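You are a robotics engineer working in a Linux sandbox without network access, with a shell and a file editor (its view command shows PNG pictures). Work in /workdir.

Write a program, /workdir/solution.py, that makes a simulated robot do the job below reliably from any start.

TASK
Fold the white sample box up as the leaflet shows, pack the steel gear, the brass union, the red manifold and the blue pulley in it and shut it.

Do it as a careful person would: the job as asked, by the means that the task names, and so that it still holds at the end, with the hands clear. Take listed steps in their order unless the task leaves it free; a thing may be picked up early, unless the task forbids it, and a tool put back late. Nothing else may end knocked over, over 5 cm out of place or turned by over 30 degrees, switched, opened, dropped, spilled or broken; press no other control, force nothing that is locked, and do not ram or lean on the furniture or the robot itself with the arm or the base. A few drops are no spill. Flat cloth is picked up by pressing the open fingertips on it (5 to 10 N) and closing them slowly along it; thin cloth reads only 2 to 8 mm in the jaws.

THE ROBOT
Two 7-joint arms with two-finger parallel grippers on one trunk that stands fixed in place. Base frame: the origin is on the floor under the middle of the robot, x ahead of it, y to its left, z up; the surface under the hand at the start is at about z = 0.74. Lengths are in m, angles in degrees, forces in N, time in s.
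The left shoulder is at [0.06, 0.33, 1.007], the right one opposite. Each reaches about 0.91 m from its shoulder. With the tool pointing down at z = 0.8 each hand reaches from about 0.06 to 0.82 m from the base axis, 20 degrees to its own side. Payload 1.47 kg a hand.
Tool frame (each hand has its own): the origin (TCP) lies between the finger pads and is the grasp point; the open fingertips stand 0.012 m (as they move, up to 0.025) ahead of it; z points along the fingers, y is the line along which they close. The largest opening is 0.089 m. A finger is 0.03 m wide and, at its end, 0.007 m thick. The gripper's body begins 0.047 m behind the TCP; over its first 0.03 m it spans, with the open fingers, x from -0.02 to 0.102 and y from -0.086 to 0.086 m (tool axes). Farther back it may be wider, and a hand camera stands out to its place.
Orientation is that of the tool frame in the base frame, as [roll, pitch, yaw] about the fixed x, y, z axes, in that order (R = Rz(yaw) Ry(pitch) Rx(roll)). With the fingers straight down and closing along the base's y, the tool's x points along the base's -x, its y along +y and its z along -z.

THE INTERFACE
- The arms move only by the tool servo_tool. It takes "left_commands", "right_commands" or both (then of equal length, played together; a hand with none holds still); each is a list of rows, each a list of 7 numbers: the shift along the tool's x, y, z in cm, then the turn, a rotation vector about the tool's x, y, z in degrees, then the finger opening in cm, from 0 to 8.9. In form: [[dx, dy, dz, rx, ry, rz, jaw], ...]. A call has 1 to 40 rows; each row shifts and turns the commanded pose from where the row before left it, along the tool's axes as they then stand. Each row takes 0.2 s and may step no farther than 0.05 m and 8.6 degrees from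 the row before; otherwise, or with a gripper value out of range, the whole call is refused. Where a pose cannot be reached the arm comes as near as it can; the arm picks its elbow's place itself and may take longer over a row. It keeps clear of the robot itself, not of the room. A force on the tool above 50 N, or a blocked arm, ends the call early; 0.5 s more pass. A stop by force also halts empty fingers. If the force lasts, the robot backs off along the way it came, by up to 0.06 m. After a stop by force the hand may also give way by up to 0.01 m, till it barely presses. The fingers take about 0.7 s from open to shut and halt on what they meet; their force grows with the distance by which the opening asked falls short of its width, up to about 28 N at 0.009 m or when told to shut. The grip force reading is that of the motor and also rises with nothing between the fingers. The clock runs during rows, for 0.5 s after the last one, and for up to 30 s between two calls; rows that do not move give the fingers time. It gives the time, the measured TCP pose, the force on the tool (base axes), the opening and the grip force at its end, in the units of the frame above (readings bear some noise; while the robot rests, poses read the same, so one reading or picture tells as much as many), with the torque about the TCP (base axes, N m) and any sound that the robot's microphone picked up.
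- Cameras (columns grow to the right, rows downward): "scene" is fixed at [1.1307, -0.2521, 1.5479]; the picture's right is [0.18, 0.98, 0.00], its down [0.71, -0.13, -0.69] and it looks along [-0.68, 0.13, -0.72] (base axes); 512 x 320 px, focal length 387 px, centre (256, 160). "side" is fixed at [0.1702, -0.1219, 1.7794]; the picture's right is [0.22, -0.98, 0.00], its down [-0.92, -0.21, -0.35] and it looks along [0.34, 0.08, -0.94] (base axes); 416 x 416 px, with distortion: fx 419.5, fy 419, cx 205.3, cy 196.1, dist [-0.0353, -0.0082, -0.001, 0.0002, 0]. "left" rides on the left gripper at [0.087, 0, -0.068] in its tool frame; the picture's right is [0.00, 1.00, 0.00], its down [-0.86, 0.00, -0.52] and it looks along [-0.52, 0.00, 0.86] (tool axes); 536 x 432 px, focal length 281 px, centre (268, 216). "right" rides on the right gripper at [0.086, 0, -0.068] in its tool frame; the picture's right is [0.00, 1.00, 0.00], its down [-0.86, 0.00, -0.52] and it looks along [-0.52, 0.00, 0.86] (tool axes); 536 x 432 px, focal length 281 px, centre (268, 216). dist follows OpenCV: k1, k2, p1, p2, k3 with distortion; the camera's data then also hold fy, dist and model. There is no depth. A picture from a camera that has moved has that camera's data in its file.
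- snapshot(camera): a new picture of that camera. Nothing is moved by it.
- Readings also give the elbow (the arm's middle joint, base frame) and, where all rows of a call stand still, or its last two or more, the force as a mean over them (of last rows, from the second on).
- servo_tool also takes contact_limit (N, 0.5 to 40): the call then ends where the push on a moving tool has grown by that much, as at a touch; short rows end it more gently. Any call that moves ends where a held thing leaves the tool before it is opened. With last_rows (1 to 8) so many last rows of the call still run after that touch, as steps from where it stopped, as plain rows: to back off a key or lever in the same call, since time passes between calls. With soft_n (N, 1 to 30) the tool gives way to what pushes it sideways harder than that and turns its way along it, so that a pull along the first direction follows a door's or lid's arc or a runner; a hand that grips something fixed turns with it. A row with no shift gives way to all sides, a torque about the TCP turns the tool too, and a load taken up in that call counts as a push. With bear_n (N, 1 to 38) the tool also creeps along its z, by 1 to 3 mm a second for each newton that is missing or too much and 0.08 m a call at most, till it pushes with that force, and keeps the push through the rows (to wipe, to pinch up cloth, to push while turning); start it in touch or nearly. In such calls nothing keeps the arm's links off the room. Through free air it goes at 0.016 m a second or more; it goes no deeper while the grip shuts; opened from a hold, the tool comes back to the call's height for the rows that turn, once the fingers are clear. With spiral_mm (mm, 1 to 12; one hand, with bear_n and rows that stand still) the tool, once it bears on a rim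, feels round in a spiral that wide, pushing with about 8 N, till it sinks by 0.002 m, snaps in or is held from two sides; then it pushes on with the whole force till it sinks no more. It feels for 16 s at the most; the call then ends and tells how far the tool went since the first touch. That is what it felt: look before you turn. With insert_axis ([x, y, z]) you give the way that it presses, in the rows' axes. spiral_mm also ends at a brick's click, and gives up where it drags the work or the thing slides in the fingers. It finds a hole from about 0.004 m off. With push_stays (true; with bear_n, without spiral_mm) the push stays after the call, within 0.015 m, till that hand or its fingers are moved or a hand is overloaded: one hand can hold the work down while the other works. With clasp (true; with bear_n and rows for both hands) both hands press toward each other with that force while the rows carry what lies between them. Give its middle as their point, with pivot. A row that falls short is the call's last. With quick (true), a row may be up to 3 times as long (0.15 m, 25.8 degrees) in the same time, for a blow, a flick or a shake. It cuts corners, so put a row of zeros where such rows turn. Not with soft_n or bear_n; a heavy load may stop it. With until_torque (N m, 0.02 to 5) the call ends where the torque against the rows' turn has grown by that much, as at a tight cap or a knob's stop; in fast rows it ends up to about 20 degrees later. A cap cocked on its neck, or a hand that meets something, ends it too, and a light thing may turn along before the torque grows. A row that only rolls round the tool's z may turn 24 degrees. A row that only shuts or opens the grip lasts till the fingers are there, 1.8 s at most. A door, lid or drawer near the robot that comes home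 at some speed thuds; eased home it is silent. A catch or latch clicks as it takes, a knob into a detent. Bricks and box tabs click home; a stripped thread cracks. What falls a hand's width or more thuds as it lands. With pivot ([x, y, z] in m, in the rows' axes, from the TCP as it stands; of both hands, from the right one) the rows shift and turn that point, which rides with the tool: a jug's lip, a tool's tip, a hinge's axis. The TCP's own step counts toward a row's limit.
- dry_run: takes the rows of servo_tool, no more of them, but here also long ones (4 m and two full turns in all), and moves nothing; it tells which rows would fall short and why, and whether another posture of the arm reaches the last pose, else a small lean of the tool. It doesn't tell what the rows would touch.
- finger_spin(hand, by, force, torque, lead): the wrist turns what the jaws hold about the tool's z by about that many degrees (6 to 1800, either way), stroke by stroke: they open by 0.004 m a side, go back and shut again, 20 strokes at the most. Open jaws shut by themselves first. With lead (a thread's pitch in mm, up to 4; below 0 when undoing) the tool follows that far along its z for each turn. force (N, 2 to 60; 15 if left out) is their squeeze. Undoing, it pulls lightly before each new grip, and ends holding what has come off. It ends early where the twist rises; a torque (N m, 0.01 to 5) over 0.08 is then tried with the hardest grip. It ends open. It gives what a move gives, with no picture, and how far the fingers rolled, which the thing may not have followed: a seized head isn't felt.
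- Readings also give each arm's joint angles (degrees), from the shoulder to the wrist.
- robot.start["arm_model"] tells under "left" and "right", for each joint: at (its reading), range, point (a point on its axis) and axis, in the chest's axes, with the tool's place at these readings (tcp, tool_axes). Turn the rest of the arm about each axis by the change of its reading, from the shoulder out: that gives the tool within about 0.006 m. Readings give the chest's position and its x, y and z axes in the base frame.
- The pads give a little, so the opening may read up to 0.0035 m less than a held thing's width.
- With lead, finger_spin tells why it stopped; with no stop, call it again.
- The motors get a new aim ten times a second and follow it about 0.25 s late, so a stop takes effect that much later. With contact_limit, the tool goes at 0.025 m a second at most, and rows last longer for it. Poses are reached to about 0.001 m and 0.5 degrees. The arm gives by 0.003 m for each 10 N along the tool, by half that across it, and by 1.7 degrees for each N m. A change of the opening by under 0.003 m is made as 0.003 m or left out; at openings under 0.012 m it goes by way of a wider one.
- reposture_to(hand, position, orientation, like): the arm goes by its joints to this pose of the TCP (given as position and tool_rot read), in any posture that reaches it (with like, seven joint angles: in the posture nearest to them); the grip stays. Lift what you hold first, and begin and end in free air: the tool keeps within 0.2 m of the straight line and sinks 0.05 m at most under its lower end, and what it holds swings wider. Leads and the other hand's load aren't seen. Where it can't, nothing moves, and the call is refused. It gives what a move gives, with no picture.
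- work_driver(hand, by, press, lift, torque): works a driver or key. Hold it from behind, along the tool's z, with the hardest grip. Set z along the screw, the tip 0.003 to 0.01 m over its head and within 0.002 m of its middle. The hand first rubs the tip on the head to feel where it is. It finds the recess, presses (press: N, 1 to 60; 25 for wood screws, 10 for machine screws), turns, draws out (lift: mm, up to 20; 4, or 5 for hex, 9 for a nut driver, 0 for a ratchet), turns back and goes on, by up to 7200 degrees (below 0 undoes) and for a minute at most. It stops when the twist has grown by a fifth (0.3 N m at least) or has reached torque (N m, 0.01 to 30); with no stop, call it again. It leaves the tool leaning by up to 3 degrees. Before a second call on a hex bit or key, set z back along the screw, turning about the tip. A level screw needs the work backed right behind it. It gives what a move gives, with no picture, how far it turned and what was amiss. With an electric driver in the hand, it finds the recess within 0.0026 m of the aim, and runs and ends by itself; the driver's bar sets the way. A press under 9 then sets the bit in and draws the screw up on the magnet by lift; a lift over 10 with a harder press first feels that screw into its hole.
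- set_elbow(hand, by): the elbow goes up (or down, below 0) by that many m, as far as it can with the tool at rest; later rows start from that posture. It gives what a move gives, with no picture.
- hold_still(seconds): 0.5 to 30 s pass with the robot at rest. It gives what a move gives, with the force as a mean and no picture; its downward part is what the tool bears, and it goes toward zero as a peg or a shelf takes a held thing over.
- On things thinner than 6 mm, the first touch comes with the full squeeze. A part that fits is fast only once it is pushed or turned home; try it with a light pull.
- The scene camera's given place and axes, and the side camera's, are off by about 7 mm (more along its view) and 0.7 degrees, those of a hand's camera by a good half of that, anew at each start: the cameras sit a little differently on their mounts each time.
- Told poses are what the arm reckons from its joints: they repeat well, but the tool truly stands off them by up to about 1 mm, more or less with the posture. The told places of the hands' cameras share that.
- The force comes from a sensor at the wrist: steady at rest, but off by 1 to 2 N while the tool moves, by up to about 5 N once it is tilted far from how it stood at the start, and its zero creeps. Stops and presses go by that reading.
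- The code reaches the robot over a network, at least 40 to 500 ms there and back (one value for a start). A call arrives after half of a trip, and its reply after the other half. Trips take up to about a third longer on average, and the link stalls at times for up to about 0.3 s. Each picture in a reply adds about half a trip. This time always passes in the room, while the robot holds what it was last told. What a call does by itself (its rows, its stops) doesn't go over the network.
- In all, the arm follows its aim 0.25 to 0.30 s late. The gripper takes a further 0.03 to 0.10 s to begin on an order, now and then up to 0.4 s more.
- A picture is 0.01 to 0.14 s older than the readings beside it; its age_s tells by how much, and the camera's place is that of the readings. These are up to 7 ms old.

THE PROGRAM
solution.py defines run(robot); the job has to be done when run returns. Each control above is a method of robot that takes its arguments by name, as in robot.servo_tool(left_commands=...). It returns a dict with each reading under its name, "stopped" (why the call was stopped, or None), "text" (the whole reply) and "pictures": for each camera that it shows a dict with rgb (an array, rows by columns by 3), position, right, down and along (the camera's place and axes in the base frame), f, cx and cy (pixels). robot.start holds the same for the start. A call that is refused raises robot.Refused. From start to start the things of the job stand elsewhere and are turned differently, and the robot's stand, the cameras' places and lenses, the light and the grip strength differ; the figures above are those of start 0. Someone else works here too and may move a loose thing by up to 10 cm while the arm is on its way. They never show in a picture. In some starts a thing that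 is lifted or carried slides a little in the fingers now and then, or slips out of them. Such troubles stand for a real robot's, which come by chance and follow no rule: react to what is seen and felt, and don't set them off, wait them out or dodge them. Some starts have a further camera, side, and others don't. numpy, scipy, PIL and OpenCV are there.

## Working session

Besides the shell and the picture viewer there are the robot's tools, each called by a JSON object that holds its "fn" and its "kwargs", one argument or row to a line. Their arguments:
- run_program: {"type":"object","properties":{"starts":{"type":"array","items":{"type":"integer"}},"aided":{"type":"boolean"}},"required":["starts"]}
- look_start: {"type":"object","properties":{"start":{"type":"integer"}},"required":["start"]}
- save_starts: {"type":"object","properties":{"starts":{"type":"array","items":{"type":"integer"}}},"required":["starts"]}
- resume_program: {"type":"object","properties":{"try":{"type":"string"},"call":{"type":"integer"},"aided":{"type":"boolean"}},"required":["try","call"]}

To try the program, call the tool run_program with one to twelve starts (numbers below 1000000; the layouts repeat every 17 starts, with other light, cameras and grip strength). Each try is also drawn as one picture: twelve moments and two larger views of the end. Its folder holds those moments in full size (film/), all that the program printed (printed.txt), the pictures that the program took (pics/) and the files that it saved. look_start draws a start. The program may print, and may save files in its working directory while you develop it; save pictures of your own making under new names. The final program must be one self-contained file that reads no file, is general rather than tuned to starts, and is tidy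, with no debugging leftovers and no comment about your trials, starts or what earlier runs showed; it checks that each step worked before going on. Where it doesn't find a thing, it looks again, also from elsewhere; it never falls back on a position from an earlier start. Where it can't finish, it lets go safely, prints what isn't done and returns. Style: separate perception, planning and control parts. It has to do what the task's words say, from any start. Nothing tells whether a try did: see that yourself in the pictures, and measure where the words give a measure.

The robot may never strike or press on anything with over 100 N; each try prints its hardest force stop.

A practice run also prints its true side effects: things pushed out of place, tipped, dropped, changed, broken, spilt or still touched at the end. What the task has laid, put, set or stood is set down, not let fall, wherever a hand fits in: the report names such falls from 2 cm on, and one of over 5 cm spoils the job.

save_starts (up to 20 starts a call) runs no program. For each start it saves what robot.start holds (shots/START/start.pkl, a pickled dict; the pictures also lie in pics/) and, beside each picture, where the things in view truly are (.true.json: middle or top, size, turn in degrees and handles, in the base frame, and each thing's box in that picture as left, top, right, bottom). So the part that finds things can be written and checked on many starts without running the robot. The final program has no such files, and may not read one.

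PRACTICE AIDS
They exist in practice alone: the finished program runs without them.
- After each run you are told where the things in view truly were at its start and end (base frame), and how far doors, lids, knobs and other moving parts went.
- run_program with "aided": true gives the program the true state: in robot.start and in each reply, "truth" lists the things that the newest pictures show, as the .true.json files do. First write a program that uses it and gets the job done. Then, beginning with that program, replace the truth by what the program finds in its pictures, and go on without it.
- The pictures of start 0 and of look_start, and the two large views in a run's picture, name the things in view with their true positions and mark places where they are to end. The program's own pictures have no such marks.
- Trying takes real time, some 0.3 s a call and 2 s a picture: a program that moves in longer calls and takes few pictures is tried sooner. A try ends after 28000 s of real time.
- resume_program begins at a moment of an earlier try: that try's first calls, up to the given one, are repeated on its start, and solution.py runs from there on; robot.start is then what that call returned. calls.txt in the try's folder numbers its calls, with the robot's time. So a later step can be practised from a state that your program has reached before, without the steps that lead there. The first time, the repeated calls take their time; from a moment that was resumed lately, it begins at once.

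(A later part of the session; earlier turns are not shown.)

```bash
cd /workdir && cat src/4_job.py && cat dev.py && cat tools/build.sh
```

```text
# =============================================================================
# The job
# =============================================================================

def angles_between(name, low, high):
    return [{name: angle} for angle in np.arange(low, high + 1, 3.0)]


class Eyes:
    """Takes the hand cameras to where they see, and keeps what they have seen."""

    def __init__(self, robot, arms):
        self.robot, self.arms = robot, arms
        self.lenses = {hand: Lens() for hand in HANDS}
        self.box, self.table, self.parts = None, None, {}

    def view(self, hand):
        picture = self.robot.snapshot(camera=hand)['pictures'][hand]
        return View(picture, self.lenses[hand], self.arms.pose(hand).jaw)

    def views_from(self, frame, **cameras):
        """Pictures with the cameras at these (x, y, height, heading) of the frame, the fingers down."""
        goals = {}
        for hand, (*point, heading) in cameras.items():
            R = frame.R @ tool(heading)
            goal = Pose(frame.point(point) - R @ CAMERA_ON_TOOL, R, 0.0)
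            aim = self.arms.aim[hand]
            goals[hand] = [aim._replace(p=vec(*goal.p[:2], max(goal.p[2], aim.p[2])), jaw=0.0), goal]
        self.arms.travel(goals, rest=3)
        self.arms.take_measured(*cameras)
        return [self.view(hand) for hand in cameras]

    def survey(self):
        """Finds the blank, the table and the parts, and how the cameras sit on the hands."""
        ground = Frame(0.52, 0, 0)
        views = self.views_from(ground, left=(0, 0.44, 0.39, 90), right=(0, -0.1, 0.39, 90))
        views += self.views_from(ground, right=(0, 0.08, 0.39, 90))
        views += self.views_from(ground, right=(0, -0.24, 0.39, -90))
        views += self.views_from(ground, left=(0, 0.14, 0.39, -90))
        box = search_box(views, Box(ground.moved(dy=0.05)), 0.22, 66, 0.01)
        box = fit_box(views, box, {}, list(self.lenses.values()))
        if agreement(views, box) < 0.7:
            raise Trouble('the flat box is not to be seen')
        self.box, self.table = box, Table(views, box)
        self.arms.bounds = {hand: abs(end) + 0.005 for hand, end in self.table.ends.items()}
        self.note_parts(views)

    def note_parts(self, views):
        """Updates the parts that the views show, and returns their names."""
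        seen = set()
        for name in KINDS:
            found = [part for view in views if (part := find_part(view, name, self.box, self.table))]
            if found:
                self.parts[name] = max(found, key=lambda part: part.fit)
                seen.add(name)
        return seen

    def look_at_box(self, expected=None, unsure=(), across=0.0):
        """Measures the box anew. It should have the `expected` angles; `across` shifts the cameras sideways."""
        box = self.box.folded(expected or {})
        for height, aside in ((0.31, across), (0.39, -across + 0.03)):
            views = self.views_from(box.frame, left=(aside, 0.41, height, 90), right=(aside, -0.23, height, -90))
            found = track_box(views, box, unsure)
            if found:
                self.box = found
                return
        raise Trouble('the box is not to be made out')

    def box_is_still_there(self):
        return agreement([self.view(hand) for hand in HANDS], self.box) > 0.4

    def look_for_part(self, name):
        """Looks over the table from several places till the part is seen."""
        ground, end = Frame(0, 0, 0), self.table.ends['right']
        x, y, _ = self.box.frame.origin
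        for camera in ((x, -0.12, 0.39, 90), (x + 0.14, -0.06, 0.39, 90), (x - 0.08, end + 0.2, 0.39, -90),
                       (x + 0.2, end + 0.25, 0.39, 0), (x, y - 0.1, 0.31, -90)):
            if name in self.note_parts(self.views_from(ground, right=camera)):
                return
        raise Trouble(f'the {name} is not to be seen')


class Job:
    """The steps in their order. Each is checked, and tried again where it has not worked."""

    TRIES = 4

    def __init__(self, robot):
        self.robot = robot
        self.arms = Arms(robot)
        self.eyes = Eyes(robot, self.arms)
        self.spot = None

    def angle(self, name):
        return self.eyes.box.angles[name]

    def withdraw(self):
        self.arms.withdraw(TABLE_HEIGHT + 0.13)

    def repeat(self, goal, is_done, act, check):
        """Acts and checks till the goal is reached."""
        for attempt in range(self.TRIES):
            if is_done():
                return
            try:
                act(attempt)
            except Trouble as trouble:
                print(f'{goal}: {trouble}')
                self.withdraw()
            check()
        if not is_done():
            raise Trouble(f'{goal} did not work')

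    def folder_over(self, places):
        """Brings the hands over their places, which `places` tells for a folder, and sees the box still there."""
        folder = Folder(self.arms, self.eyes.box, self.eyes.table)
        folder.hover(**places(folder))
        if not self.eyes.box_is_still_there():
            folder.part_hands()
            raise Trouble('the box has been moved')
        return folder

    # ----- Carrying parts -----

    def obstacles(self, name):
        others = [part for part in self.eyes.parts.values() if part.name != name]
        return others, obstacles(self.eyes.table, self.eyes.box, others)

    def lane(self, pose):
        """A pose on the way to or from a part at which the hand is clear of the leaflet and the wall."""
        x = min(pose.p[0], self.eyes.box.frame.origin[0], 0.5)
        return pose._replace(p=vec(x, max(pose.p[1], self.eyes.table.ends['right'] + 0.11), pose.p[2]))

    def plan_grasp(self, name):
        return grasps_for(self.eyes.parts[name], self.obstacles(name)[1], self.eyes.table,
                          self.arms.chains['right'])[0]

    def pick_up(self, name):
        """Takes the part in the right hand and lifts it. Returns the grasp."""
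        arms, eyes = self.arms, self.eyes
        for _ in range(3):
            if name not in eyes.parts:
                eyes.look_for_part(name)
            planned, grasp = eyes.parts.pop(name), None
            eyes.parts[name] = planned
            grasp = self.plan_grasp(name)
            over = raised(grasp.pose, CARRY_HEIGHT)._replace(jaw=grasp.opening)
            arms.travel({'right': [self.lane(arms.aim['right']), self.lane(over), over]}, sink=CARRY_HEIGHT, rest=3)
            arms.take_measured('right')
            if name not in eyes.note_parts([eyes.view('right')]):
                del eyes.parts[name]
                continue
            grasp = self.plan_grasp(name)
            if np.linalg.norm(grasp.pose.p[:2] - over.p[:2]) < 0.02:
                break
        else:
            raise Trouble(f'the {name} is not found under the hand')
        ready = grasp.pose._replace(jaw=grasp.opening)
        arms.travel({'right': [raised(ready, CARRY_HEIGHT), raised(ready, 0.028)]})
        if arms.move({'right': [ready]}, contact_limit=5):
            raise Trouble(f'the fingers met something beside the {name}')
        arms.grip('right', 0.0)
        if arms.pose('right').jaw < 0.01:
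            raise Trouble(f'the fingers missed the {name}')
        arms.carrying = True
        arms.shift('right', Z * CARRY_HEIGHT, step=0.02)
        return grasp

    def set_down(self, pose):
        """Carries the part over the pose and lowers it till it stands."""
        arms = self.arms
        over = raised(pose, CARRY_HEIGHT)._replace(jaw=0.0)
        arms.travel({'right': [self.lane(arms.aim['right']), self.lane(over), over]})
        arms.move({'right': [raised(over, 0.025 - CARRY_HEIGHT)]}, step=0.02, rest=1)
        width = arms.pose('right').jaw
        if width < 0.01:
            raise Slipped('the part slipped out of the fingers')
        arms.touch('right', 0.03)
        arms.carrying = False
        arms.grip('right', width + 0.01)
        arms.shift('right', Z * CARRY_HEIGHT)

    def carry(self, name, to_box):
        """Takes the part into the box, or else to a free place. Tells whether it went into the box."""
        eyes = self.eyes
        try:
            grasp = self.pick_up(name)
            part = eyes.parts[name]
            if to_box and grasp.is_plain:
                self.set_down(packing_pose(name, grasp, eyes.box.frame))
                x, y, z = eyes.box.frame.point((*KINDS[name].place, 0))
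                eyes.parts[name] = part._replace(frame=Frame(x, y, eyes.box.frame.yaw, z))
                return True
            shift = choose_parking(part, grasp, *self.obstacles(name), eyes.table, self.arms.chains['right'], self.spot)
            self.set_down(grasp.pose._replace(p=grasp.pose.p + shift))
            eyes.parts[name] = part._replace(frame=part.frame.moved(*shift[:2]))
        except Trouble as trouble:
            print(f'{name}: {trouble}')
            self.arms.carrying = False
            self.arms.grip('right', max(self.arms.aim['right'].jaw, self.arms.pose('right').jaw + 0.01))
            self.withdraw()
            eyes.parts.pop(name, None)
            eyes.look_for_part(name)
        return False

    def park_left(self):
        self.arms.travel({'left': [self.eyes.box.frame.pose((0, 0.36, 0.24), Stance(tool(90)))]})

    # ----- The steps -----

    def make_room(self):
        """Chooses where to fold, takes parts out of the way and slides the blank there."""
        eyes = self.eyes
        eyes.survey()
        self.park_left()
        for name in KINDS:
            if name not in eyes.parts:
                eyes.look_for_part(name)
        self.spot = spot = choose_spot(eyes.table, eyes.parts.values(), self.arms.chains, TABLE_HEIGHT)
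        for name in KINDS:
            self.repeat(f'taking the {name} out of the way',
                        lambda: not in_the_way(eyes.parts[name], spot) and not swept(eyes.parts[name], eyes.box, spot),
                        lambda attempt: self.carry(name, to_box=False), lambda: None)
        eyes.look_at_box()

        def is_there():
            frame = eyes.box.frame
            return np.linalg.norm(frame.origin - spot.origin) < 0.008 and abs(frame.yaw - spot.yaw) < 3

        self.repeat('sliding the blank', is_there,
                    lambda attempt: self.folder_over(lambda folder: folder.DRAG).drag(spot), eyes.look_at_box)

    def crease(self, name, least, top, seconds):
        """Folds a panel over to `top`, and farther if need be, till it rests at `least` or more."""
        panel, tried = PANELS[name], []
        ears = [ear for ear in PANELS if PANELS[ear].parent == name and 'ear' in ear]

        def act(attempt):
            folder = self.folder_over(lambda folder: folder.crease_places(name))
            farther = len(tried) * (1.7 * (least + 4 - self.angle(name)) if self.angle(name) > 0.7 * least else 0)
            folder.crease(name, min(top + farther, 168), seconds * (1 + len(tried)), 0.001 * attempt)
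            tried.append(attempt)

        def check():
            unsure = [angles_between(name, 0, 130)] + [angles_between(ear, -60, 30) for ear in ears]
            expected = {name: least + 4, **dict.fromkeys(ears, -35)} if tried else {}
            self.eyes.look_at_box(expected, unsure, -0.06 * panel.outward[0])

        self.repeat(f'folding the {name}', lambda: self.angle(name) >= least, act, check)

    def fold_sides(self):
        for which in SIDES.values():
            self.crease(f'{which} side', 88, 157, 10)

    def fold_ears(self):
        for sy, top in ((-1, 166), (1, 160)):
            ears = {sx: f'{which} {ENDS[sy]} ear' for sx, which in SIDES.items()}

            def left_out():
                return [sx for sx, ear in ears.items() if self.angle(ear) < 50]

            def act(attempt):
                sides = left_out()
                self.folder_over(lambda folder: folder.ear_places(sides[0], sy)).sweep_ears(sides, sy, top)

            def check():
                self.eyes.look_at_box(dict.fromkeys(ears.values(), 85),
                                      [angles_between(ear, -60, 90) for ear in ears.values()])

            self.repeat(f'turning the {ENDS[sy]} ears in', lambda: not left_out(), act, check)

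    def lock_front(self):
        locked = {'front wall': 90, 'wall top': 92, 'inner wall': 88}
        sprung = [{'front wall': wall, 'wall top': 0.7 * roll, 'inner wall': 0.3 * roll}
                  for wall in range(0, 81, 5) for roll in range(0, 121, 10)]

        def act(attempt):
            self.folder_over(lambda folder: folder.crease_places('inner wall')).lock_front(0.001 * attempt)

        self.repeat('locking the front wall', lambda: self.angle('front wall') > 84, act,
                    lambda: self.eyes.look_at_box(locked, [[locked] + sprung]))

    def crease_lid(self):
        """The wings must stand a little past square, to slip in. The flap is left springy, as it holds the lid."""
        for which in SIDES.values():
            self.crease(f'{which} wing', 92, 159, 10)
        self.crease('flap', 44, 108, 0)

    def lift_lid(self):
        def act(attempt):
            angles = [self.angle(name) for name in ('back wall', 'lid', 'flap')]
            self.folder_over(lambda folder: {'right': folder.ON_FRONT_WALL, 'left': folder.on_flap(*angles, 0.03, 0.08)}
                             ).lift_lid(60 + 4 * attempt)

        def check():
            self.eyes.look_at_box({'back wall': 18}, [angles_between('back wall', 0, 45), angles_between('lid', -9, 30),
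                                                      angles_between('flap', 20, 100)])

        self.repeat('lifting the lid', lambda: self.angle('back wall') + 0.8 * self.angle('lid') > 10, act, check)

    def pack(self):
        self.park_left()
        for name in KINDS:
            for _ in range(2 * self.TRIES):
                if self.carry(name, to_box=True):
                    break
            else:
                raise Trouble(f'the {name} does not get into the box')
        self.eyes.look_at_box()

    def shut(self):
        shut = {'back wall': 89, 'lid': 92, 'flap': 88}
        ajar = [{'back wall': wall, 'lid': lid, 'flap': 60} for wall in range(10, 91, 5) for lid in range(0, 86, 5)]

        def act(attempt):
            folder = self.folder_over(lambda folder: {'right': folder.ON_FRONT_WALL,
                                                      'left': (vec(0, 0.41, 0), folder.LID_PUSHER)})
            folder.swing_lid_up()
            folder.shut_lid()

        self.repeat('shutting the lid', lambda: self.angle('back wall') + self.angle('lid') > 174, act,
                    lambda: self.eyes.look_at_box(shut, [[shut] + ajar]))

    def run(self):
        steps = [('laying the blank ready', self.make_room), ('folding the sides up', self.fold_sides),
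                 ('turning the ears in', self.fold_ears), ('locking the front wall', self.lock_front),
                 ('creasing the wings and the flap', self.crease_lid), ('lifting the lid', self.lift_lid),
                 ('packing the parts', self.pack), ('shutting the lid', self.shut)]
        for index, (_, step) in enumerate(steps):
            try:
                step()
            except (Trouble, self.robot.Refused) as trouble:
                print(f'Stopped: {trouble}. Not done: {", ".join(what for what, _ in steps[index:])}.')
                self.withdraw()
                return
        print('The box is folded, packed and shut.')


def run(robot):
    Job(robot).run()


# ---------------- development harness (not part of the program) ----------------
import sys as _sys, pickle as _pickle, time as _time, traceback as _tb
_AB={'right side':'far side','left side':'near side','right lid wing':'far wing','left lid wing':'near wing','lid flap':'flap',
     'right front ear':'far front ear','left front ear':'near front ear','right back ear':'far back ear','left back ear':'near back ear'}
_short=lambda n:''.join(w[0] for w in n.split()).upper().replace('F','f',1) if n.startswith('far') else ''.join(w[0] for w in n.split()).upper()
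class _Spy:
    def __init__(s,robot):
        s.r=robot; s.Refused=robot.Refused; s.start=robot.start; s.seen={}; s.fresh=set(); s.f=open('log.txt','w'); s.job=None; s.t=0; s.n=0; s.looks=[]; s.q=[]; s.take(robot.start)
    def take(s,r):
        s.fresh=set()
        for t in r.get('truth') or []:
            n=t['name'].replace('white sample box ',''); n=_AB.get(n,n); o=s.seen.get(n)
            if o and 'centre' in t and 'now' not in t and np.linalg.norm(np.subtract(o['centre'],t['centre']))>0.02 and not (s.job and s.job.arms.carrying): s.log('   MOVED',n,o['centre'],t['centre'],o.get('yaw'),t.get('yaw'))
            s.seen[n]=t; s.fresh.add(n)
    def log(s,*a): print(*a,file=s.f); s.f.flush()
    def frame(s):
        b=s.seen.get('white sample box')
        return Frame(*b['centre'][:2],b['yaw']) if b else None
    def angles(s): return ' '.join(f"{_short(n)}{'=' if n in s.fresh else '~'}{t['now']:.0f}" for n,t in s.seen.items() if abs(t.get('now',0))>0.5)
    def __getattr__(s,name):
        def call(**k):
            r=getattr(s.r,name)(**k); s.take(r); s.n+=1
            if name=='snapshot': s.log(s.n,'snap',k['camera']); return r
            if name=='dry_run': return r
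            s.t=r['time']; F=s.frame() or Frame(0,0,0); fr=_sys._getframe(1); w=[]
            while fr and len(w)<2:
                if fr.f_code.co_name not in ('move','go','shift','<lambda>','act','wrapped','push_lid'): w.append(fr.f_code.co_name)
                fr=fr.f_back
            hs=[h for h in HANDS if h+'_commands' in k or k.get('hand')==h]; txt=''
            for h in hs:
                R=Rotation.from_euler('xyz',r[h+'_tool_rot'],degrees=True).as_matrix(); tip=np.array(r[h+'_position'])+R[:,2]*tip_depth(min(max(r[h+'_width'],0),.089)); q=np.array(r[h+'_joint angles']); c=s.job.arms.chains[h]
                txt+=' |%s %s F%s w%.0f o%.0f s%.0f'%(h[0],np.round(F.local(tip)*1000,1).tolist(),np.round(np.array(r[h+'_ft_force'])@F.R,1).tolist(),r[h+'_width']*1000,1000*(s.job.arms.bounds[h]-c.outermost(q)) if h=='right' else 0,c.slack(q))
            s.q.append((s.n,w[0],{h:(r[h+'_position'],r[h+'_tool_rot'],r[h+'_width'],r[h+'_joint angles']) for h in HANDS},k))
            ex=[l for l in r['text'].split('\n') if 'short' in l or 'heard' in l]
            s.log(s.n,'%.0f'%s.t,'<'.join(w),txt.replace(', ',' '),'|',*np.round(F.origin[:2]*1000).astype(int),F.yaw,s.angles(),'STOP '+r['stopped'][:90] if r['stopped'] else '',*ex)
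            return r
        return call
def _wrap(cls,name,after):
    old=getattr(cls,name)
    def wrapped(self,*a,**k):
        try: return old(self,*a,**k)
        finally: after(self,*a,**k)
    setattr(cls,name,wrapped)
_views=[]
def run(robot):
    spy=_Spy(robot); job=spy.job=Job(spy); t0=_time.time(); views=[]
    _print=print
    def say(*a): spy.log('##',*a); _print(*a)
    globals()['print']=lambda *a,**k:_print(*a,**k) if k else say(*a)
    oldview=Eyes.view
    def view(self,hand):
        v=oldview(self,hand); views.append((spy.n,hand,self.arms.pose(hand).jaw)); return v
    Eyes.view=view
    def looked(e,*a,**k):
        if not e.box: return
        b=e.box; F=spy.frame(); d=(b.frame.origin-F.origin)[:2]*1000 if F else np.zeros(2)
        spy.log('## look %.0f %.0f %.1f err %.1f %.1f %.1f'%(*b.frame.origin[:2]*1000,b.frame.yaw,*d,b.frame.yaw-(F.yaw if F else 0)),' '.join('%s %.0f/%s%.0f'%(_short(n),v,'' if n in spy.fresh else '~',spy.seen.get(n,{}).get('now',np.nan)) for n,v in b.angles.items() if v))
        spy.looks.append(dict(n=spy.n,views=list(views),args=a,frame=(*b.frame.origin[:2],b.frame.yaw),angles=b.angles,truth=dict(spy.seen),lens={h:(l.mount,l.table_colour) for h,l in e.lenses.items()})); views.clear()
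    _wrap(Eyes,'look_at_box',looked); _wrap(Eyes,'survey',looked)
    def parts(e,*a):
        spy.log('## parts',*['%s %s %.0f fit %.2f;'%(n.split()[1],np.round((p.frame.origin-spy.seen[n]['centre'])[:2]*1000,1).tolist() if n in spy.seen else p.frame.origin.round(3),0 if KINDS[n].is_round or n not in spy.seen else (p.frame.yaw-spy.seen[n]['yaw']+90)%180-90,p.fit) for n,p in e.parts.items()])
    _wrap(Eyes,'note_parts',parts)
    oldag=agreement
    def ag(v,b):
        a=oldag(v,b); spy.log('   agreement %.2f'%a); return a
    globals()['agreement']=ag
    oldspot=choose_spot
    def spot(t,*a):
        f=oldspot(t,*a); spy.log('## spot',f.origin.round(3),f.yaw,'edge %.3f'%t.outline[:,0].min(),t.ends); return f
    globals()['choose_spot']=spot
    try: _dev(job) if '_dev' in globals() else job.run()
    except Exception: say(_tb.format_exc()[-900:])
    say('t %.0f calls %d real %.0f'%(spy.t,spy.n,_time.time()-t0),spy.angles())
    _pickle.dump(dict(looks=spy.looks,q=spy.q),open('dev.pkl','wb'))
#!/bin/bash
# build.sh [dev]: joins the parts into solution.py
cd /workdir; cat src/[0-9]_*.py > tmp/prog.py
if [ -n "$1" ]; then cat tmp/prog.py "$@" > solution.py; else cp tmp/prog.py solution.py; fi
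python3 -m pyflakes solution.py 2>/dev/null; python3 -c "import ast;ast.parse(open('/workdir/solution.py').read())"; wc -l solution.py
```

```bash
cd /workdir && tools/build.sh dev.py && cat tools/last.sh && ls runs | tail -5
```

```text
1772 solution.py
#!/bin/bash
d=$(ls -d /workdir/runs/* | sort | tail -${1:-1} | head -1); echo $d; cut -c1-${2:-230} $d/printed.txt
038_start0
040_start15
040_start4
040_start5
040_start9
```

{"fn": "run_program", "kwargs": {
  "starts": [0,5],
  "aided": true
}}

```text
start 0: the program ran to its end; ended at 971 s after 499 calls; force stops 0; side effects: none; picture: runs/041_start0/film.png
truly, at the start (base frame, m): white sample box middle [0.447, 0.0, 0.741], turned -10.0 degrees; steel gear middle [0.616, -0.354, 0.748], turned -10.0 degrees; white sample box inside top [0.447, 0.002, 0.743], turned -10.0 degrees; brass union middle [0.467, -0.336, 0.751], turned -12.0 degrees; red manifold middle [0.684, -0.426, 0.749], turned 4.0 degrees; blue pulley middle [0.608, -0.245, 0.749], turned -15.0 degrees; white sample box back wall middle [0.467, 0.121, 0.741], turned to -0.0 degrees (shut 90.0, open 0.0); white sample box right side middle [0.562, -0.02, 0.741], turned to 0.0 degrees (shut 90.0, open 0.0); white sample box left side middle [0.331, 0.02, 0.741], turned to 0.0 degrees (shut 90.0, open 0.0); white sample box front wall middle [0.426, -0.12, 0.741], turned to -0.0 degrees (shut 90.0, open 0.0); white sample box right back ear middle [0.583, 0.1, 0.741], turned to 0.0 degrees (shut 90.0, open 0.0); white sample box left back ear middle [0.352, 0.14, 0.741], turned to 0.0 degrees (shut 90.0, open 0.0); white sample box wall top middle [0.421, -0.149, 0.741], turned to -0.0 degrees (shut 90.0, open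 0.0); white sample box right front ear middle [0.541, -0.14, 0.741], turned to -0.0 degrees (shut 90.0, open 0.0); white sample box left front ear middle [0.311, -0.1, 0.741], turned to -0.0 degrees (shut 90.0, open 0.0); white sample box inner wall middle [0.416, -0.177, 0.741], turned to -0.0 degrees (shut 90.0, open 0.0)
truly, at the end (base frame, m): white sample box middle [0.484, 0.037, 0.741], turned -3.0 degrees; steel gear middle [0.521, 0.068, 0.751], turned -14.0 degrees; white sample box inside top [0.484, 0.039, 0.743], turned -3.0 degrees; brass union middle [0.443, 0.004, 0.754], turned -3.0 degrees; red manifold middle [0.515, 0.0, 0.752], turned -3.0 degrees; blue pulley middle [0.457, 0.072, 0.752], turned 33.0 degrees; white sample box lid flap middle [0.48, -0.032, 0.808], turned to 61.8 degrees (shut 90.0, open 0.0); white sample box wall top middle [0.478, -0.056, 0.793], turned to 89.1 degrees (shut 90.0, open 0.0); white sample box front wall middle [0.478, -0.06, 0.767], turned to 89.4 degrees (shut 90.0, open 0.0); white sample box inner wall middle [0.479, -0.052, 0.768], turned to 90.1 degrees (shut 90.0, open 0.0); white sample box left front ear middle [0.416, -0.053, 0.768], turned to 89.6 degrees (shut 90.0, open 0.0); white sample box right front ear middle [0.541, -0.06, 0.768], turned to 89.6 degrees (shut 90.0, open 0.0); white sample box lid middle [0.485, 0.071, 0.804], turned to 109.7 degrees (shut 90.0, open 0.0); white sample box left lid wing middle [0.405, 0.068, 0.787], turned to 108.6 degrees (shut 90.0, open 0.0); white sample box right lid wing middle [0.565, 0.059, 0.787], turned to 108.8 degrees (shut 90.0, open 0.0); white sample box left side middle [0.392, 0.042, 0.767], turned to 89.0 degrees (shut 90.0, open 0.0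)
truly, parts that move: white sample box back wall turns from 90 (shut) to 0 (open) degrees: -0 at the start, -0.1 to 58.4 on the way, 57.9 at the end; white sample box right side turns from 90 (shut) to 0 (open) degrees: 0 at the start, 0 to 158.3 on the way, 89 at the end; white sample box left side turns from 90 (shut) to 0 (open) degrees: 0 at the start, 0 to 157.6 on the way, 89 at the end; white sample box front wall turns from 90 (shut) to 0 (open) degrees: -0 at the start, -0 to 90.5 on the way, 89.4 at the end; white sample box right back ear turns from 90 (shut) to 0 (open) degrees: 0 at the start, -70.4 to 158.7 on the way, 83.1 at the end; white sample box left back ear turns from 90 (shut) to 0 (open) degrees: 0 at the start, -68.2 to 161.2 on the way, 84.2 at the end; white sample box wall top turns from 90 (shut) to 0 (open) degrees: -0 at the start, -0.7 to 97.2 on the way, 89.1 at the end; white sample box right front ear turns from 90 (shut) to 0 (open) degrees: -0 at the start, -70.5 to 165.3 on the way, 89.6 at the end
folding the near wing: stopped in row 2 (right hand): the arm was blocked (hand on something outside); the commanded pose is now the measured one
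blue pulley: the part slipped out of the fingers
Stopped: shutting the lid did not work. Not done: shutting the lid.
t 971 calls 499 real 1547 BW~58 fS~89 NS=89 FW=89 fBE~83 NBE~84 WT=89 fFE=90 NFE=90 IW=90 F=62 L=110 fW=109 NW=109

start 5: the program ran to its end; ended at 993 s after 554 calls; force stops 0; side effects: none; picture: runs/041_start5/film.png
truly, at the start (base frame, m): white sample box middle [0.559, 0.054, 0.741], turned -26.0 degrees; steel gear middle [0.712, -0.144, 0.748], turned 33.0 degrees; white sample box inside top [0.559, 0.056, 0.743], turned -26.0 degrees; brass union middle [0.513, -0.237, 0.751], turned 50.0 degrees; red manifold middle [0.594, -0.3, 0.749], turned 147.0 degrees; blue pulley middle [0.405, -0.247, 0.749], turned 106.0 degrees; white sample box left side middle [0.453, 0.105, 0.741], turned to 0.0 degrees (shut 90.0, open 0.0); white sample box left front ear middle [0.4, -0.005, 0.741], turned to 0.0 degrees (shut 90.0, open 0.0); white sample box left back ear middle [0.507, 0.215, 0.741], turned to 0.0 degrees (shut 90.0, open 0.0); white sample box front wall middle [0.505, -0.056, 0.741], turned to 0.0 degrees (shut 90.0, open 0.0); white sample box back wall middle [0.612, 0.164, 0.741], turned to 0.0 degrees (shut 90.0, open 0.0); white sample box wall top middle [0.493, -0.082, 0.741], turned to 0.0 degrees (shut 90.0, open 0.0); white sample box inner wall middle [0.48, -0.107, 0.741], turned to 0.0 degrees (shut 90.0, open 0.0); white sample box right side middle [0.664, 0.003, 0.741], turned to 0.0 degrees (shut 90.0, open 0.0); white sample box left lid wing middle [0.569, 0.319, 0.741], turned to 0.0 degrees (shut 90.0, open 0.0); white sample box right front ear middle [0.61, -0.107, 0.741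], turned to -0.0 degrees (shut 90.0, open 0.0)
truly, at the end (base frame, m): white sample box middle [0.492, 0.046, 0.741], turned -4.0 degrees; steel gear middle [0.53, 0.076, 0.751], turned 12.0 degrees; white sample box inside top [0.493, 0.048, 0.743], turned -4.0 degrees; brass union middle [0.452, 0.015, 0.754], turned -4.0 degrees; red manifold middle [0.525, 0.008, 0.752], turned 176.0 degrees; blue pulley middle [0.46, 0.082, 0.752], turned 87.0 degrees; white sample box wall top middle [0.485, -0.047, 0.793], turned to 79.2 degrees (shut 90.0, open 0.0); white sample box lid flap middle [0.501, 0.154, 0.947], turned to 60.4 degrees (shut 90.0, open 0.0); white sample box front wall middle [0.485, -0.05, 0.767], turned to 89.6 degrees (shut 90.0, open 0.0); white sample box inner wall middle [0.486, -0.043, 0.769], turned to 99.8 degrees (shut 90.0, open 0.0); white sample box left front ear middle [0.423, -0.042, 0.768], turned to 89.9 degrees (shut 90.0, open 0.0); white sample box right front ear middle [0.548, -0.052, 0.768], turned to 89.9 degrees (shut 90.0, open 0.0); white sample box lid middle [0.503, 0.182, 0.848], turned to 78.4 degrees (shut 90.0, open 0.0); white sample box right lid wing middle [0.586, 0.156, 0.849], turned to 96.7 degrees (shut 90.0, open 0.0); white sample box left lid wing middle [0.415, 0.169, 0.849], turned to 92.4 degrees (shut 90.0, open 0.0); white sample box left side middle [0.401, 0.053, 0.767], turned to 88.5 degrees (shut 90.0, open 0.0)
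truly, parts that move: white sample box left side turns from 90 (shut) to 0 (open) degrees: 0 at the start, 0 to 157.9 on the way, 88.5 at the end; white sample box left front ear turns from 90 (shut) to 0 (open) degrees: 0 at the start, -69 to 166.3 on the way, 89.9 at the end; white sample box left back ear turns from 90 (shut) to 0 (open) degrees: 0 at the start, -69 to 162.8 on the way, 103.5 at the end; white sample box front wall turns from 90 (shut) to 0 (open) degrees: 0 at the start, 0 to 90.5 on the way, 89.6 at the end; white sample box back wall turns from 90 (shut) to 0 (open) degrees: 0 at the start, -0.1 to 17 on the way, 17 at the end; white sample box wall top turns from 90 (shut) to 0 (open) degrees: 0 at the start, 0 to 97.7 on the way, 79.2 at the end; white sample box inner wall turns from 90 (shut) to 0 (open) degrees: 0 at the start, 0 to 108.8 on the way, 99.8 at the end; white sample box right side turns from 90 (shut) to 0 (open) degrees: 0 at the start, 0 to 158.7 on the way, 88.5 at the end
folding the far side: the pad slid off the edge of the far side
folding the far side: the pad slid off the edge of the far side
folding the far side: the pad slid off the edge of the far side
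folding the near wing: stopped in row 2 (right hand): the arm was blocked (hand on something outside); the commanded pose is now the measured one
shutting the lid: the box has been moved
shutting the lid: the box has been moved
Stopped: shutting the lid did not work. Not done: shutting the lid.
t 993 calls 554 real 1470 NS=88 NFE=90 NBE~104 FW=90 BW~17 WT=79 IW=100 fS~88 NW=92 fFE=90 L=78 F=60 fW=97 fBE~104
```

```bash
cd /workdir && grep -E '^##|MOVED|agreement|STOP' runs/041_start0/log.txt | cut -c1-260
```

```text
   agreement 0.99
## parts gear [-0.9, 0.4] 0 fit 0.96; union [-0.1, -0.5] 1 fit 0.77; manifold [0.6, 0.8] 1 fit 0.87; pulley [1.0, -0.8] 0 fit 0.94;
## look 448 -0 -9.7 err 0.5 -0.3 0.3 
## spot [0.47 0.04 0.74] 0 edge 0.308 {'right': np.float32(-0.564), 'left': np.float32(0.6640001)}
   agreement 0.98
## look 447 -0 -9.8 err 0.1 -0.4 0.2 
   agreement 0.95
22 64 touch<drag  |l [-0.6 240.1 3.3] F[-0.4 -0.1 1.0] w89 o0 s46 | 447 0 -10.0  STOP stopped in row 1 (left hand): the force on the tool changed by as much as was asked; the c
23 65 touch<drag  |r [0.4 -31.2 2.7] F[-0.3 0.0 0.7] w89 o165 s19 | 447 1 -10.0  STOP stopped in row 1 (right hand): the force on the tool changed by as much as was asked; the 
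   MOVED white sample box [0.447, 0.001, 0.741] [0.466, 0.036, 0.741] -10.0 -3.0
   agreement 0.19
   agreement 1.00
## look 467 35 -2.8 err 0.6 -1.2 0.2 
   agreement 1.00
37 86 touch<hold_down  |l [-30.4 29.3 9.5] F[0.3 0.1 1.2] w0 o0 s41 | 467 35 -3.0  STOP stopped in row 1 (left hand): the force on the tool changed by as much as was asked; the c
44 95 touch<pry  |r [126.5 19.1 3.9] F[0.0 -0.1 0.1] w50 o228 s39 | 468 35 -3.0  STOP stopped in row 1 (right hand): the force on the tool changed by as much as was asked; the 
   agreement 0.98
## look 465 35 -3.7 err 0.4 -1.0 0.3 fS 95/94 fBE -39/~-40 fFE -39/-40
   agreement 0.98
73 153 touch<hold_down  |l [29.2 31.4 9.3] F[0.4 0.4 1.2] w0 o0 s64 | 466 35 -4.0 fS=94 fBE=-40 fFE=-40 STOP stopped in row 1 (left hand): the force on the tool changed by as much as was asked; the c
80 162 touch<pry  |r [-129.9 20.6 3.9] F[0.0 -0.2 0.3] w50 o260 s10 | 468 34 -4.0 fS=94 fBE=-40 fFE=-40 STOP stopped in row 1 (right hand): the force on the tool changed by as much as was asked; the 
   agreement 0.96
## look 470 34 -3.5 err 0.6 -0.7 -0.5 fS 95/94 fBE -39/~-40 fFE -39/-40 NS 94/94 NBE -37/~-38 NFE -38/-38
   agreement 0.97
108 215 touch<hold_down  |l [0.3 40.5 8.9] F[0.4 0.2 1.0] w0 o0 s51 | 469 34 -3.0 fS=94 NS=94 fBE=-40 NBE=-38 fFE=-40 NFE=-38 STOP stopped in row 1 (left hand): the force on the tool changed by as much as was asked; the c
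   agreement 0.94
## look 470 35 -3.6 err 0.3 -0.3 0.4 fS 85/~85 fBE -39/~-40 fFE 81/87 NS 87/86 NBE -37/~-38 NFE 78/87
   agreement 0.83
135 267 touch<hold_down  |r [1.4 -40.8 8.3] F[0.3 -0.1 0.3] w0 o214 s54 | 470 35 -4.0 fS=85 NS=86 fBE=-40 NBE~-38 fFE=87 NFE=87 STOP stopped in row 1 (right hand): the force on the tool changed by as much as was asked; the 
   agreement 0.96
## look 471 35 -3.6 err 0.8 -0.8 0.4 fS 87/~87 fBE 78/~83 fFE 81/87 NS 88/87 NBE 79/~84 NFE 78/87
   agreement 0.90
162 319 touch<hold_down  |l [-0.0 49.3 8.7] F[-0.4 0.3 0.7] w0 o0 s51 | 471 36 -4.0 fS=87 NS=87 fBE=83 NBE=84 fFE=87 NFE=87 STOP stopped in row 1 (left hand): the force on the tool changed by as much as was asked; the c
169 328 touch<pry  |r [-0.1 -188.4 3.9] F[0.2 0.1 0.2] w50 o166 s42 | 471 35 -4.0 fS=87 NS=87 fBE=83 NBE=84 fFE=87 NFE=87 STOP stopped in row 1 (right hand): the force on the tool changed by as much as was asked; the 
199 385 touch<press_tabs  |r [0.1 -86.7 54.6] F[0.0 -0.4 0.7] w0 o202 s58 | 472 34 -4.0 fS=90 NS=90 FW=90 fBE=83 NBE=84 WT=81 fFE=90 NFE=90 IW=98 STOP stopped in row 1 (right hand): the force on the tool changed by as much as was asked; the  heard: click, clic
   agreement 0.92
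## look 470 35 -3.8 err 1.1 -0.4 0.2 FW 89/89 WT 93/89 IW 88/90 fS 91/90 fBE 78/~83 fFE 84/90 NS 90/90 NBE 79/~84 NFE 82/90
   agreement 0.97
217 418 touch<hold_down  |r [-31.6 215.6 6.2] F[0.6 0.0 1.2] w0 o321 s52 | 470 35 -4.0 fS=90 NS=90 FW~89 fBE=83 NBE=84 WT~89 fFE~90 NFE~90 IW=90 STOP stopped in row 1 (right hand): the force on the tool changed by as much as was asked; the 
224 427 touch<pry  |l [113.5 246.7 4.4] F[-0.4 -0.4 1.0] w50 o0 s80 | 471 38 -4.0 fS=90 NS=90 FW~89 fBE=83 NBE=84 WT~89 fFE~90 NFE~90 IW=90 STOP stopped in row 1 (left hand): the force on the tool changed by as much as was asked; the c
   agreement 0.92
## look 471 36 -3.6 err 0.4 -0.4 0.4 FW 91/89 WT 93/89 IW 88/90 fS 90/~90 fW 97/97 fBE 78/~83 fFE 84/90 NS 91/90 NBE 79/~84 NFE 83/90
   agreement 0.97
252 491 touch<hold_down  |r [27.2 214.0 6.3] F[0.1 -0.4 1.0] w0 o287 s56 | 471 36 -4.0 fS=90 NS=90 FW~89 fBE=83 NBE=84 WT~89 fFE~90 NFE~90 IW=90 fW=97 STOP stopped in row 1 (right hand): the force on the tool changed by as much as was asked; the 
259 501 touch<pry  |l [-118.1 246.5 4.4] F[-0.8 -1.2 1.8] w50 o0 s14 | 473 38 -4.0 fS=90 NS=90 FW~89 fBE=83 NBE=84 WT~89 fFE~90 NFE~90 IW=90 fW=97 STOP stopped in row 1 (left hand): the force on the tool changed by as much as was asked; the c
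275 537 bear<let_go  |r [28.8 213.7 5.2] F[-0.7 -0.4 2.6] w0 o283 s57 | 478 39 -4.0 fS=90 NS=90 FW~89 fBE=83 NBE=84 WT~89 fFE~90 NFE~90 IW=90 fW=97 NW=93 STOP stopped in row 2 (right hand): the arm was blocked (hand on something outside); the comman
## folding the near wing: stopped in row 2 (right hand): the arm was blocked (hand on something outside); the commanded pose is now the measured one
   agreement 0.87
## look 477 39 -3.7 err -0.8 -0.1 0.3 FW 91/89 WT 93/89 IW 88/90 fS 89/90 fW 98/97 fBE 78/~83 fFE 83/90 NS 92/~90 NW 98/93 NBE 80/~84 NFE 86/90
   agreement 0.51
287 560 touch<hold_down  |r [-1.1 214.2 4.4] F[0.6 -0.4 0.9] w0 o333 s67 | 478 40 -4.0 fS=90 NS=90 FW~89 fBE=83 NBE=84 WT~89 fFE~90 NFE~90 IW=90 fW=97 NW=93 STOP stopped in row 1 (right hand): the force on the tool changed by as much as was asked; the 
294 570 touch<pry  |l [-5.8 352.6 4.6] F[-1.5 -0.5 1.9] w50 o0 s50 | 480 43 -4.0 fS=90 NS=90 FW~89 fBE=83 NBE=84 WT~89 fFE~90 NFE~90 IW=90 fW=97 NW=93 STOP stopped in row 1 (left hand): the force on the tool changed by as much as was asked; the c
   agreement 0.88
## look 480 41 -4.2 err -0.1 -0.5 -0.2 FW 90/89 WT 93/89 IW 88/90 F 60/61 fS 90/~90 fW 97/97 fBE 78/~83 fFE 85/90 NS 91/90 NW 94/93 NBE 79/~84 NFE 84/90
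   agreement 0.83
318 612 touch<hold_down  |r [0.5 -94.3 54.2] F[0.4 -0.2 0.4] w0 o174 s52 | 480 43 -4.0 fS=90 NS=90 FW=89 fBE~83 NBE~84 WT=89 fFE=90 NFE=90 IW=90 F=61 fW~97 NW=93 STOP stopped in row 1 (right hand): the force on the tool changed by as much as was asked; the 
   agreement 0.92
## look 482 44 -4.0 err 1.0 -0.7 -0.0 FW 90/89 WT 93/89 IW 88/90 BW 8/~-0 L 9/12 F 53/61 fS 90/~90 fW 96/97 fBE 78/~83 fFE 84/90 NS 90/90 NW 92/93 NBE 79/~84 NFE 84/90
## parts union [3.8, -0.8] -1 fit 0.73; manifold [2.8, -0.1] 1 fit 0.87; pulley [1.3, 0.1] 0 fit 0.93; gear [0.9, -0.1] 0 fit 0.91;
343 667 touch<set_down  |r [38.0 31.9 7.0] F[0.1 0.0 -1.4] w46 o278 s77 | 481 45 -4.0 BW=7 fS=90 NS=90 FW=89 fBE=83 NBE=84 WT=89 fFE=90 NFE=90 IW=90 F~61 L~12 fW~97 NW~93 STOP stopped in row 1 (right hand): the force on the tool changed by as much as was asked
## parts manifold [2.8, -0.1] 1 fit 0.87; pulley [1.3, 0.1] 0 fit 0.93; gear [1.2, -0.3] 0 fit 0.91; union [1.5, -1.3] -0 fit 0.81;
354 688 touch<set_down  |r [-35.7 -36.0 6.7] F[0.4 0.1 0.5] w25 o238 s62 | 481 45 -4.0 BW=7 fS=90 NS=90 FW=89 fBE=83 NBE=84 WT=89 fFE=90 NFE=90 IW=90 F~61 L~12 fW~97 NW~93 STOP stopped in row 1 (right hand): the force on the tool changed by as much as was aske
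## parts pulley [1.3, 0.1] 0 fit 0.93; gear [1.2, -0.3] 0 fit 0.91; union [2.6, -0.1] -0 fit 0.81; manifold [2.7, 0.2] -0 fit 0.92;
365 712 touch<set_down  |r [36.0 -36.1 6.6] F[0.1 -0.1 0.3] w30 o248 s76 | 481 45 -4.0 BW=7 fS=90 NS=90 FW=89 fBE=83 NBE=84 WT=89 fFE=90 NFE=90 IW=90 F~61 L~12 fW~97 NW~93 STOP stopped in row 1 (right hand): the force on the tool changed by as much as was aske
## parts gear [1.2, -0.3] 0 fit 0.91; union [2.6, -0.1] -0 fit 0.81; manifold [3.4, -0.2] -0 fit 0.92; pulley [1.0, -0.1] 0 fit 0.97;
374 728 travel<set_down  |r [49.4 -287.7 87.8] F[0.3 -0.2 0.2] w0 o125 s52 | 481 45 -4.0 BW~7 fS=90 NS~90 FW=89 fBE~83 NBE~84 WT=89 fFE=90 NFE=90 IW=90 F=61 L=12 fW=97 NW=93 STOP stopped in row 4 (right hand): the held thing left the tool; the commanded pose i
## blue pulley: the part slipped out of the fingers
## parts gear [1.2, -0.3] 0 fit 0.91; union [2.6, -0.1] -0 fit 0.81; manifold [3.4, -0.2] -0 fit 0.92;
## parts gear [1.2, -0.3] 0 fit 0.91; union [2.6, -0.1] -0 fit 0.81; manifold [3.4, -0.2] -0 fit 0.92; pulley [-0.2, 1.2] 0 fit 0.95;
## parts gear [1.2, -0.3] 0 fit 0.91; union [2.6, -0.1] -0 fit 0.81; manifold [3.4, -0.2] -0 fit 0.92; pulley [-1.0, -7.5] 0 fit 0.60;
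389 759 touch<set_down  |r [-35.3 33.0 11.5] F[0.3 -0.2 0.2] w44 o295 s76 | 481 45 -4.0 BW=7 fS=90 NS=90 FW=89 fBE=83 NBE=84 WT=89 fFE=90 NFE=90 IW=90 F~61 L~12 fW~97 NW~93 STOP stopped in row 1 (right hand): the force on the tool changed by as much as was ask
   agreement 0.92
## look 482 44 -3.8 err 1.1 -0.8 0.2 FW 90/89 WT 93/89 IW 88/90 BW 8/~7 L 9/12 F 53/61 fS 90/~90 fW 96/97 fBE 77/~83 fFE 84/90 NS 90/90 NW 92/93 NBE 79/~84 NFE 84/90
   agreement 0.47
401 778 touch<hold_down  |r [1.0 -93.7 54.2] F[0.3 -0.5 1.2] w0 o198 s53 | 482 45 -4.0 BW~7 fS=90 NS=90 FW=90 fBE=83 NBE=84 WT=89 fFE=90 NFE=90 IW=90 F=61 L~12 fW~97 NW~93 STOP stopped in row 1 (right hand): the force on the tool changed by as much as was aske
   agreement 0.87
## look 484 37 -3.3 err 0.8 -0.4 -0.3 FW 89/89 WT 93/89 IW 88/90 BW 59/~58 L 111/111 F 59/51 fS 91/~89 fW 96/112 fBE 77/~83 fFE 85/90 NS 91/89 NW 91/112 NBE 78/~84 NFE 85/90
   agreement 0.69
427 831 touch<hold_down  |r [-0.7 -93.4 54.4] F[0.2 -0.5 1.5] w0 o193 s53 | 483 37 -3.0 BW~58 fS=89 NS=89 FW=89 fBE~83 NBE~84 WT=89 fFE=90 NFE=90 IW=90 F=59 L=110 fW~112 NW=111 STOP stopped in row 1 (right hand): the force on the tool changed by as much as was
   agreement 0.79
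## look 484 37 -3.3 err 0.9 -0.5 -0.3 FW 89/89 WT 93/89 IW 88/90 BW 57/~56 L 111/112 F 61/62 fS 91/89 fW 96/110 fBE 77/~83 fFE 84/90 NS 91/~89 NW 91/110 NBE 77/~84 NFE 84/90
   agreement 0.86
453 880 touch<hold_down  |r [0.4 -93.6 54.2] F[0.3 -0.2 0.9] w0 o192 s53 | 483 37 -3.0 BW~56 fS=89 NS=89 FW=89 fBE~83 NBE~84 WT=89 fFE=90 NFE=90 IW=90 F=62 L=112 fW=110 NW~110 STOP stopped in row 1 (right hand): the force on the tool changed by as much as was 
   agreement 0.88
## look 484 37 -3.3 err 1.2 -0.5 -0.3 FW 90/89 WT 93/89 IW 88/90 BW 57/~57 L 111/110 F 61/62 fS 90/89 fW 96/109 fBE 76/~83 fFE 84/90 NS 91/~89 NW 90/109 NBE 77/~84 NFE 84/90
   agreement 0.75
479 930 touch<hold_down  |r [0.8 -93.2 54.2] F[0.2 -0.5 1.2] w0 o191 s53 | 483 37 -3.0 BW~57 fS=89 NS=89 FW=89 fBE~83 NBE~84 WT=89 fFE=90 NFE=90 IW=90 F=62 L=110 fW=109 NW~109 STOP stopped in row 1 (right hand): the force on the tool changed by as much as was 
   agreement 0.78
## look 484 37 -3.3 err 0.3 -0.1 -0.3 FW 90/89 WT 93/89 IW 88/90 BW 59/~58 L 109/110 F 61/62 fS 91/~89 fW 96/109 fBE 75/~83 fFE 84/90 NS 91/89 NW 89/109 NBE 77/~84 NFE 82/90
## Stopped: shutting the lid did not work. Not done: shutting the lid.
## t 971 calls 499 real 1547 BW~58 fS~89 NS=89 FW=89 fBE~83 NBE~84 WT=89 fFE=90 NFE=90 IW=90 F=62 L=110 fW=109 NW=109
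```

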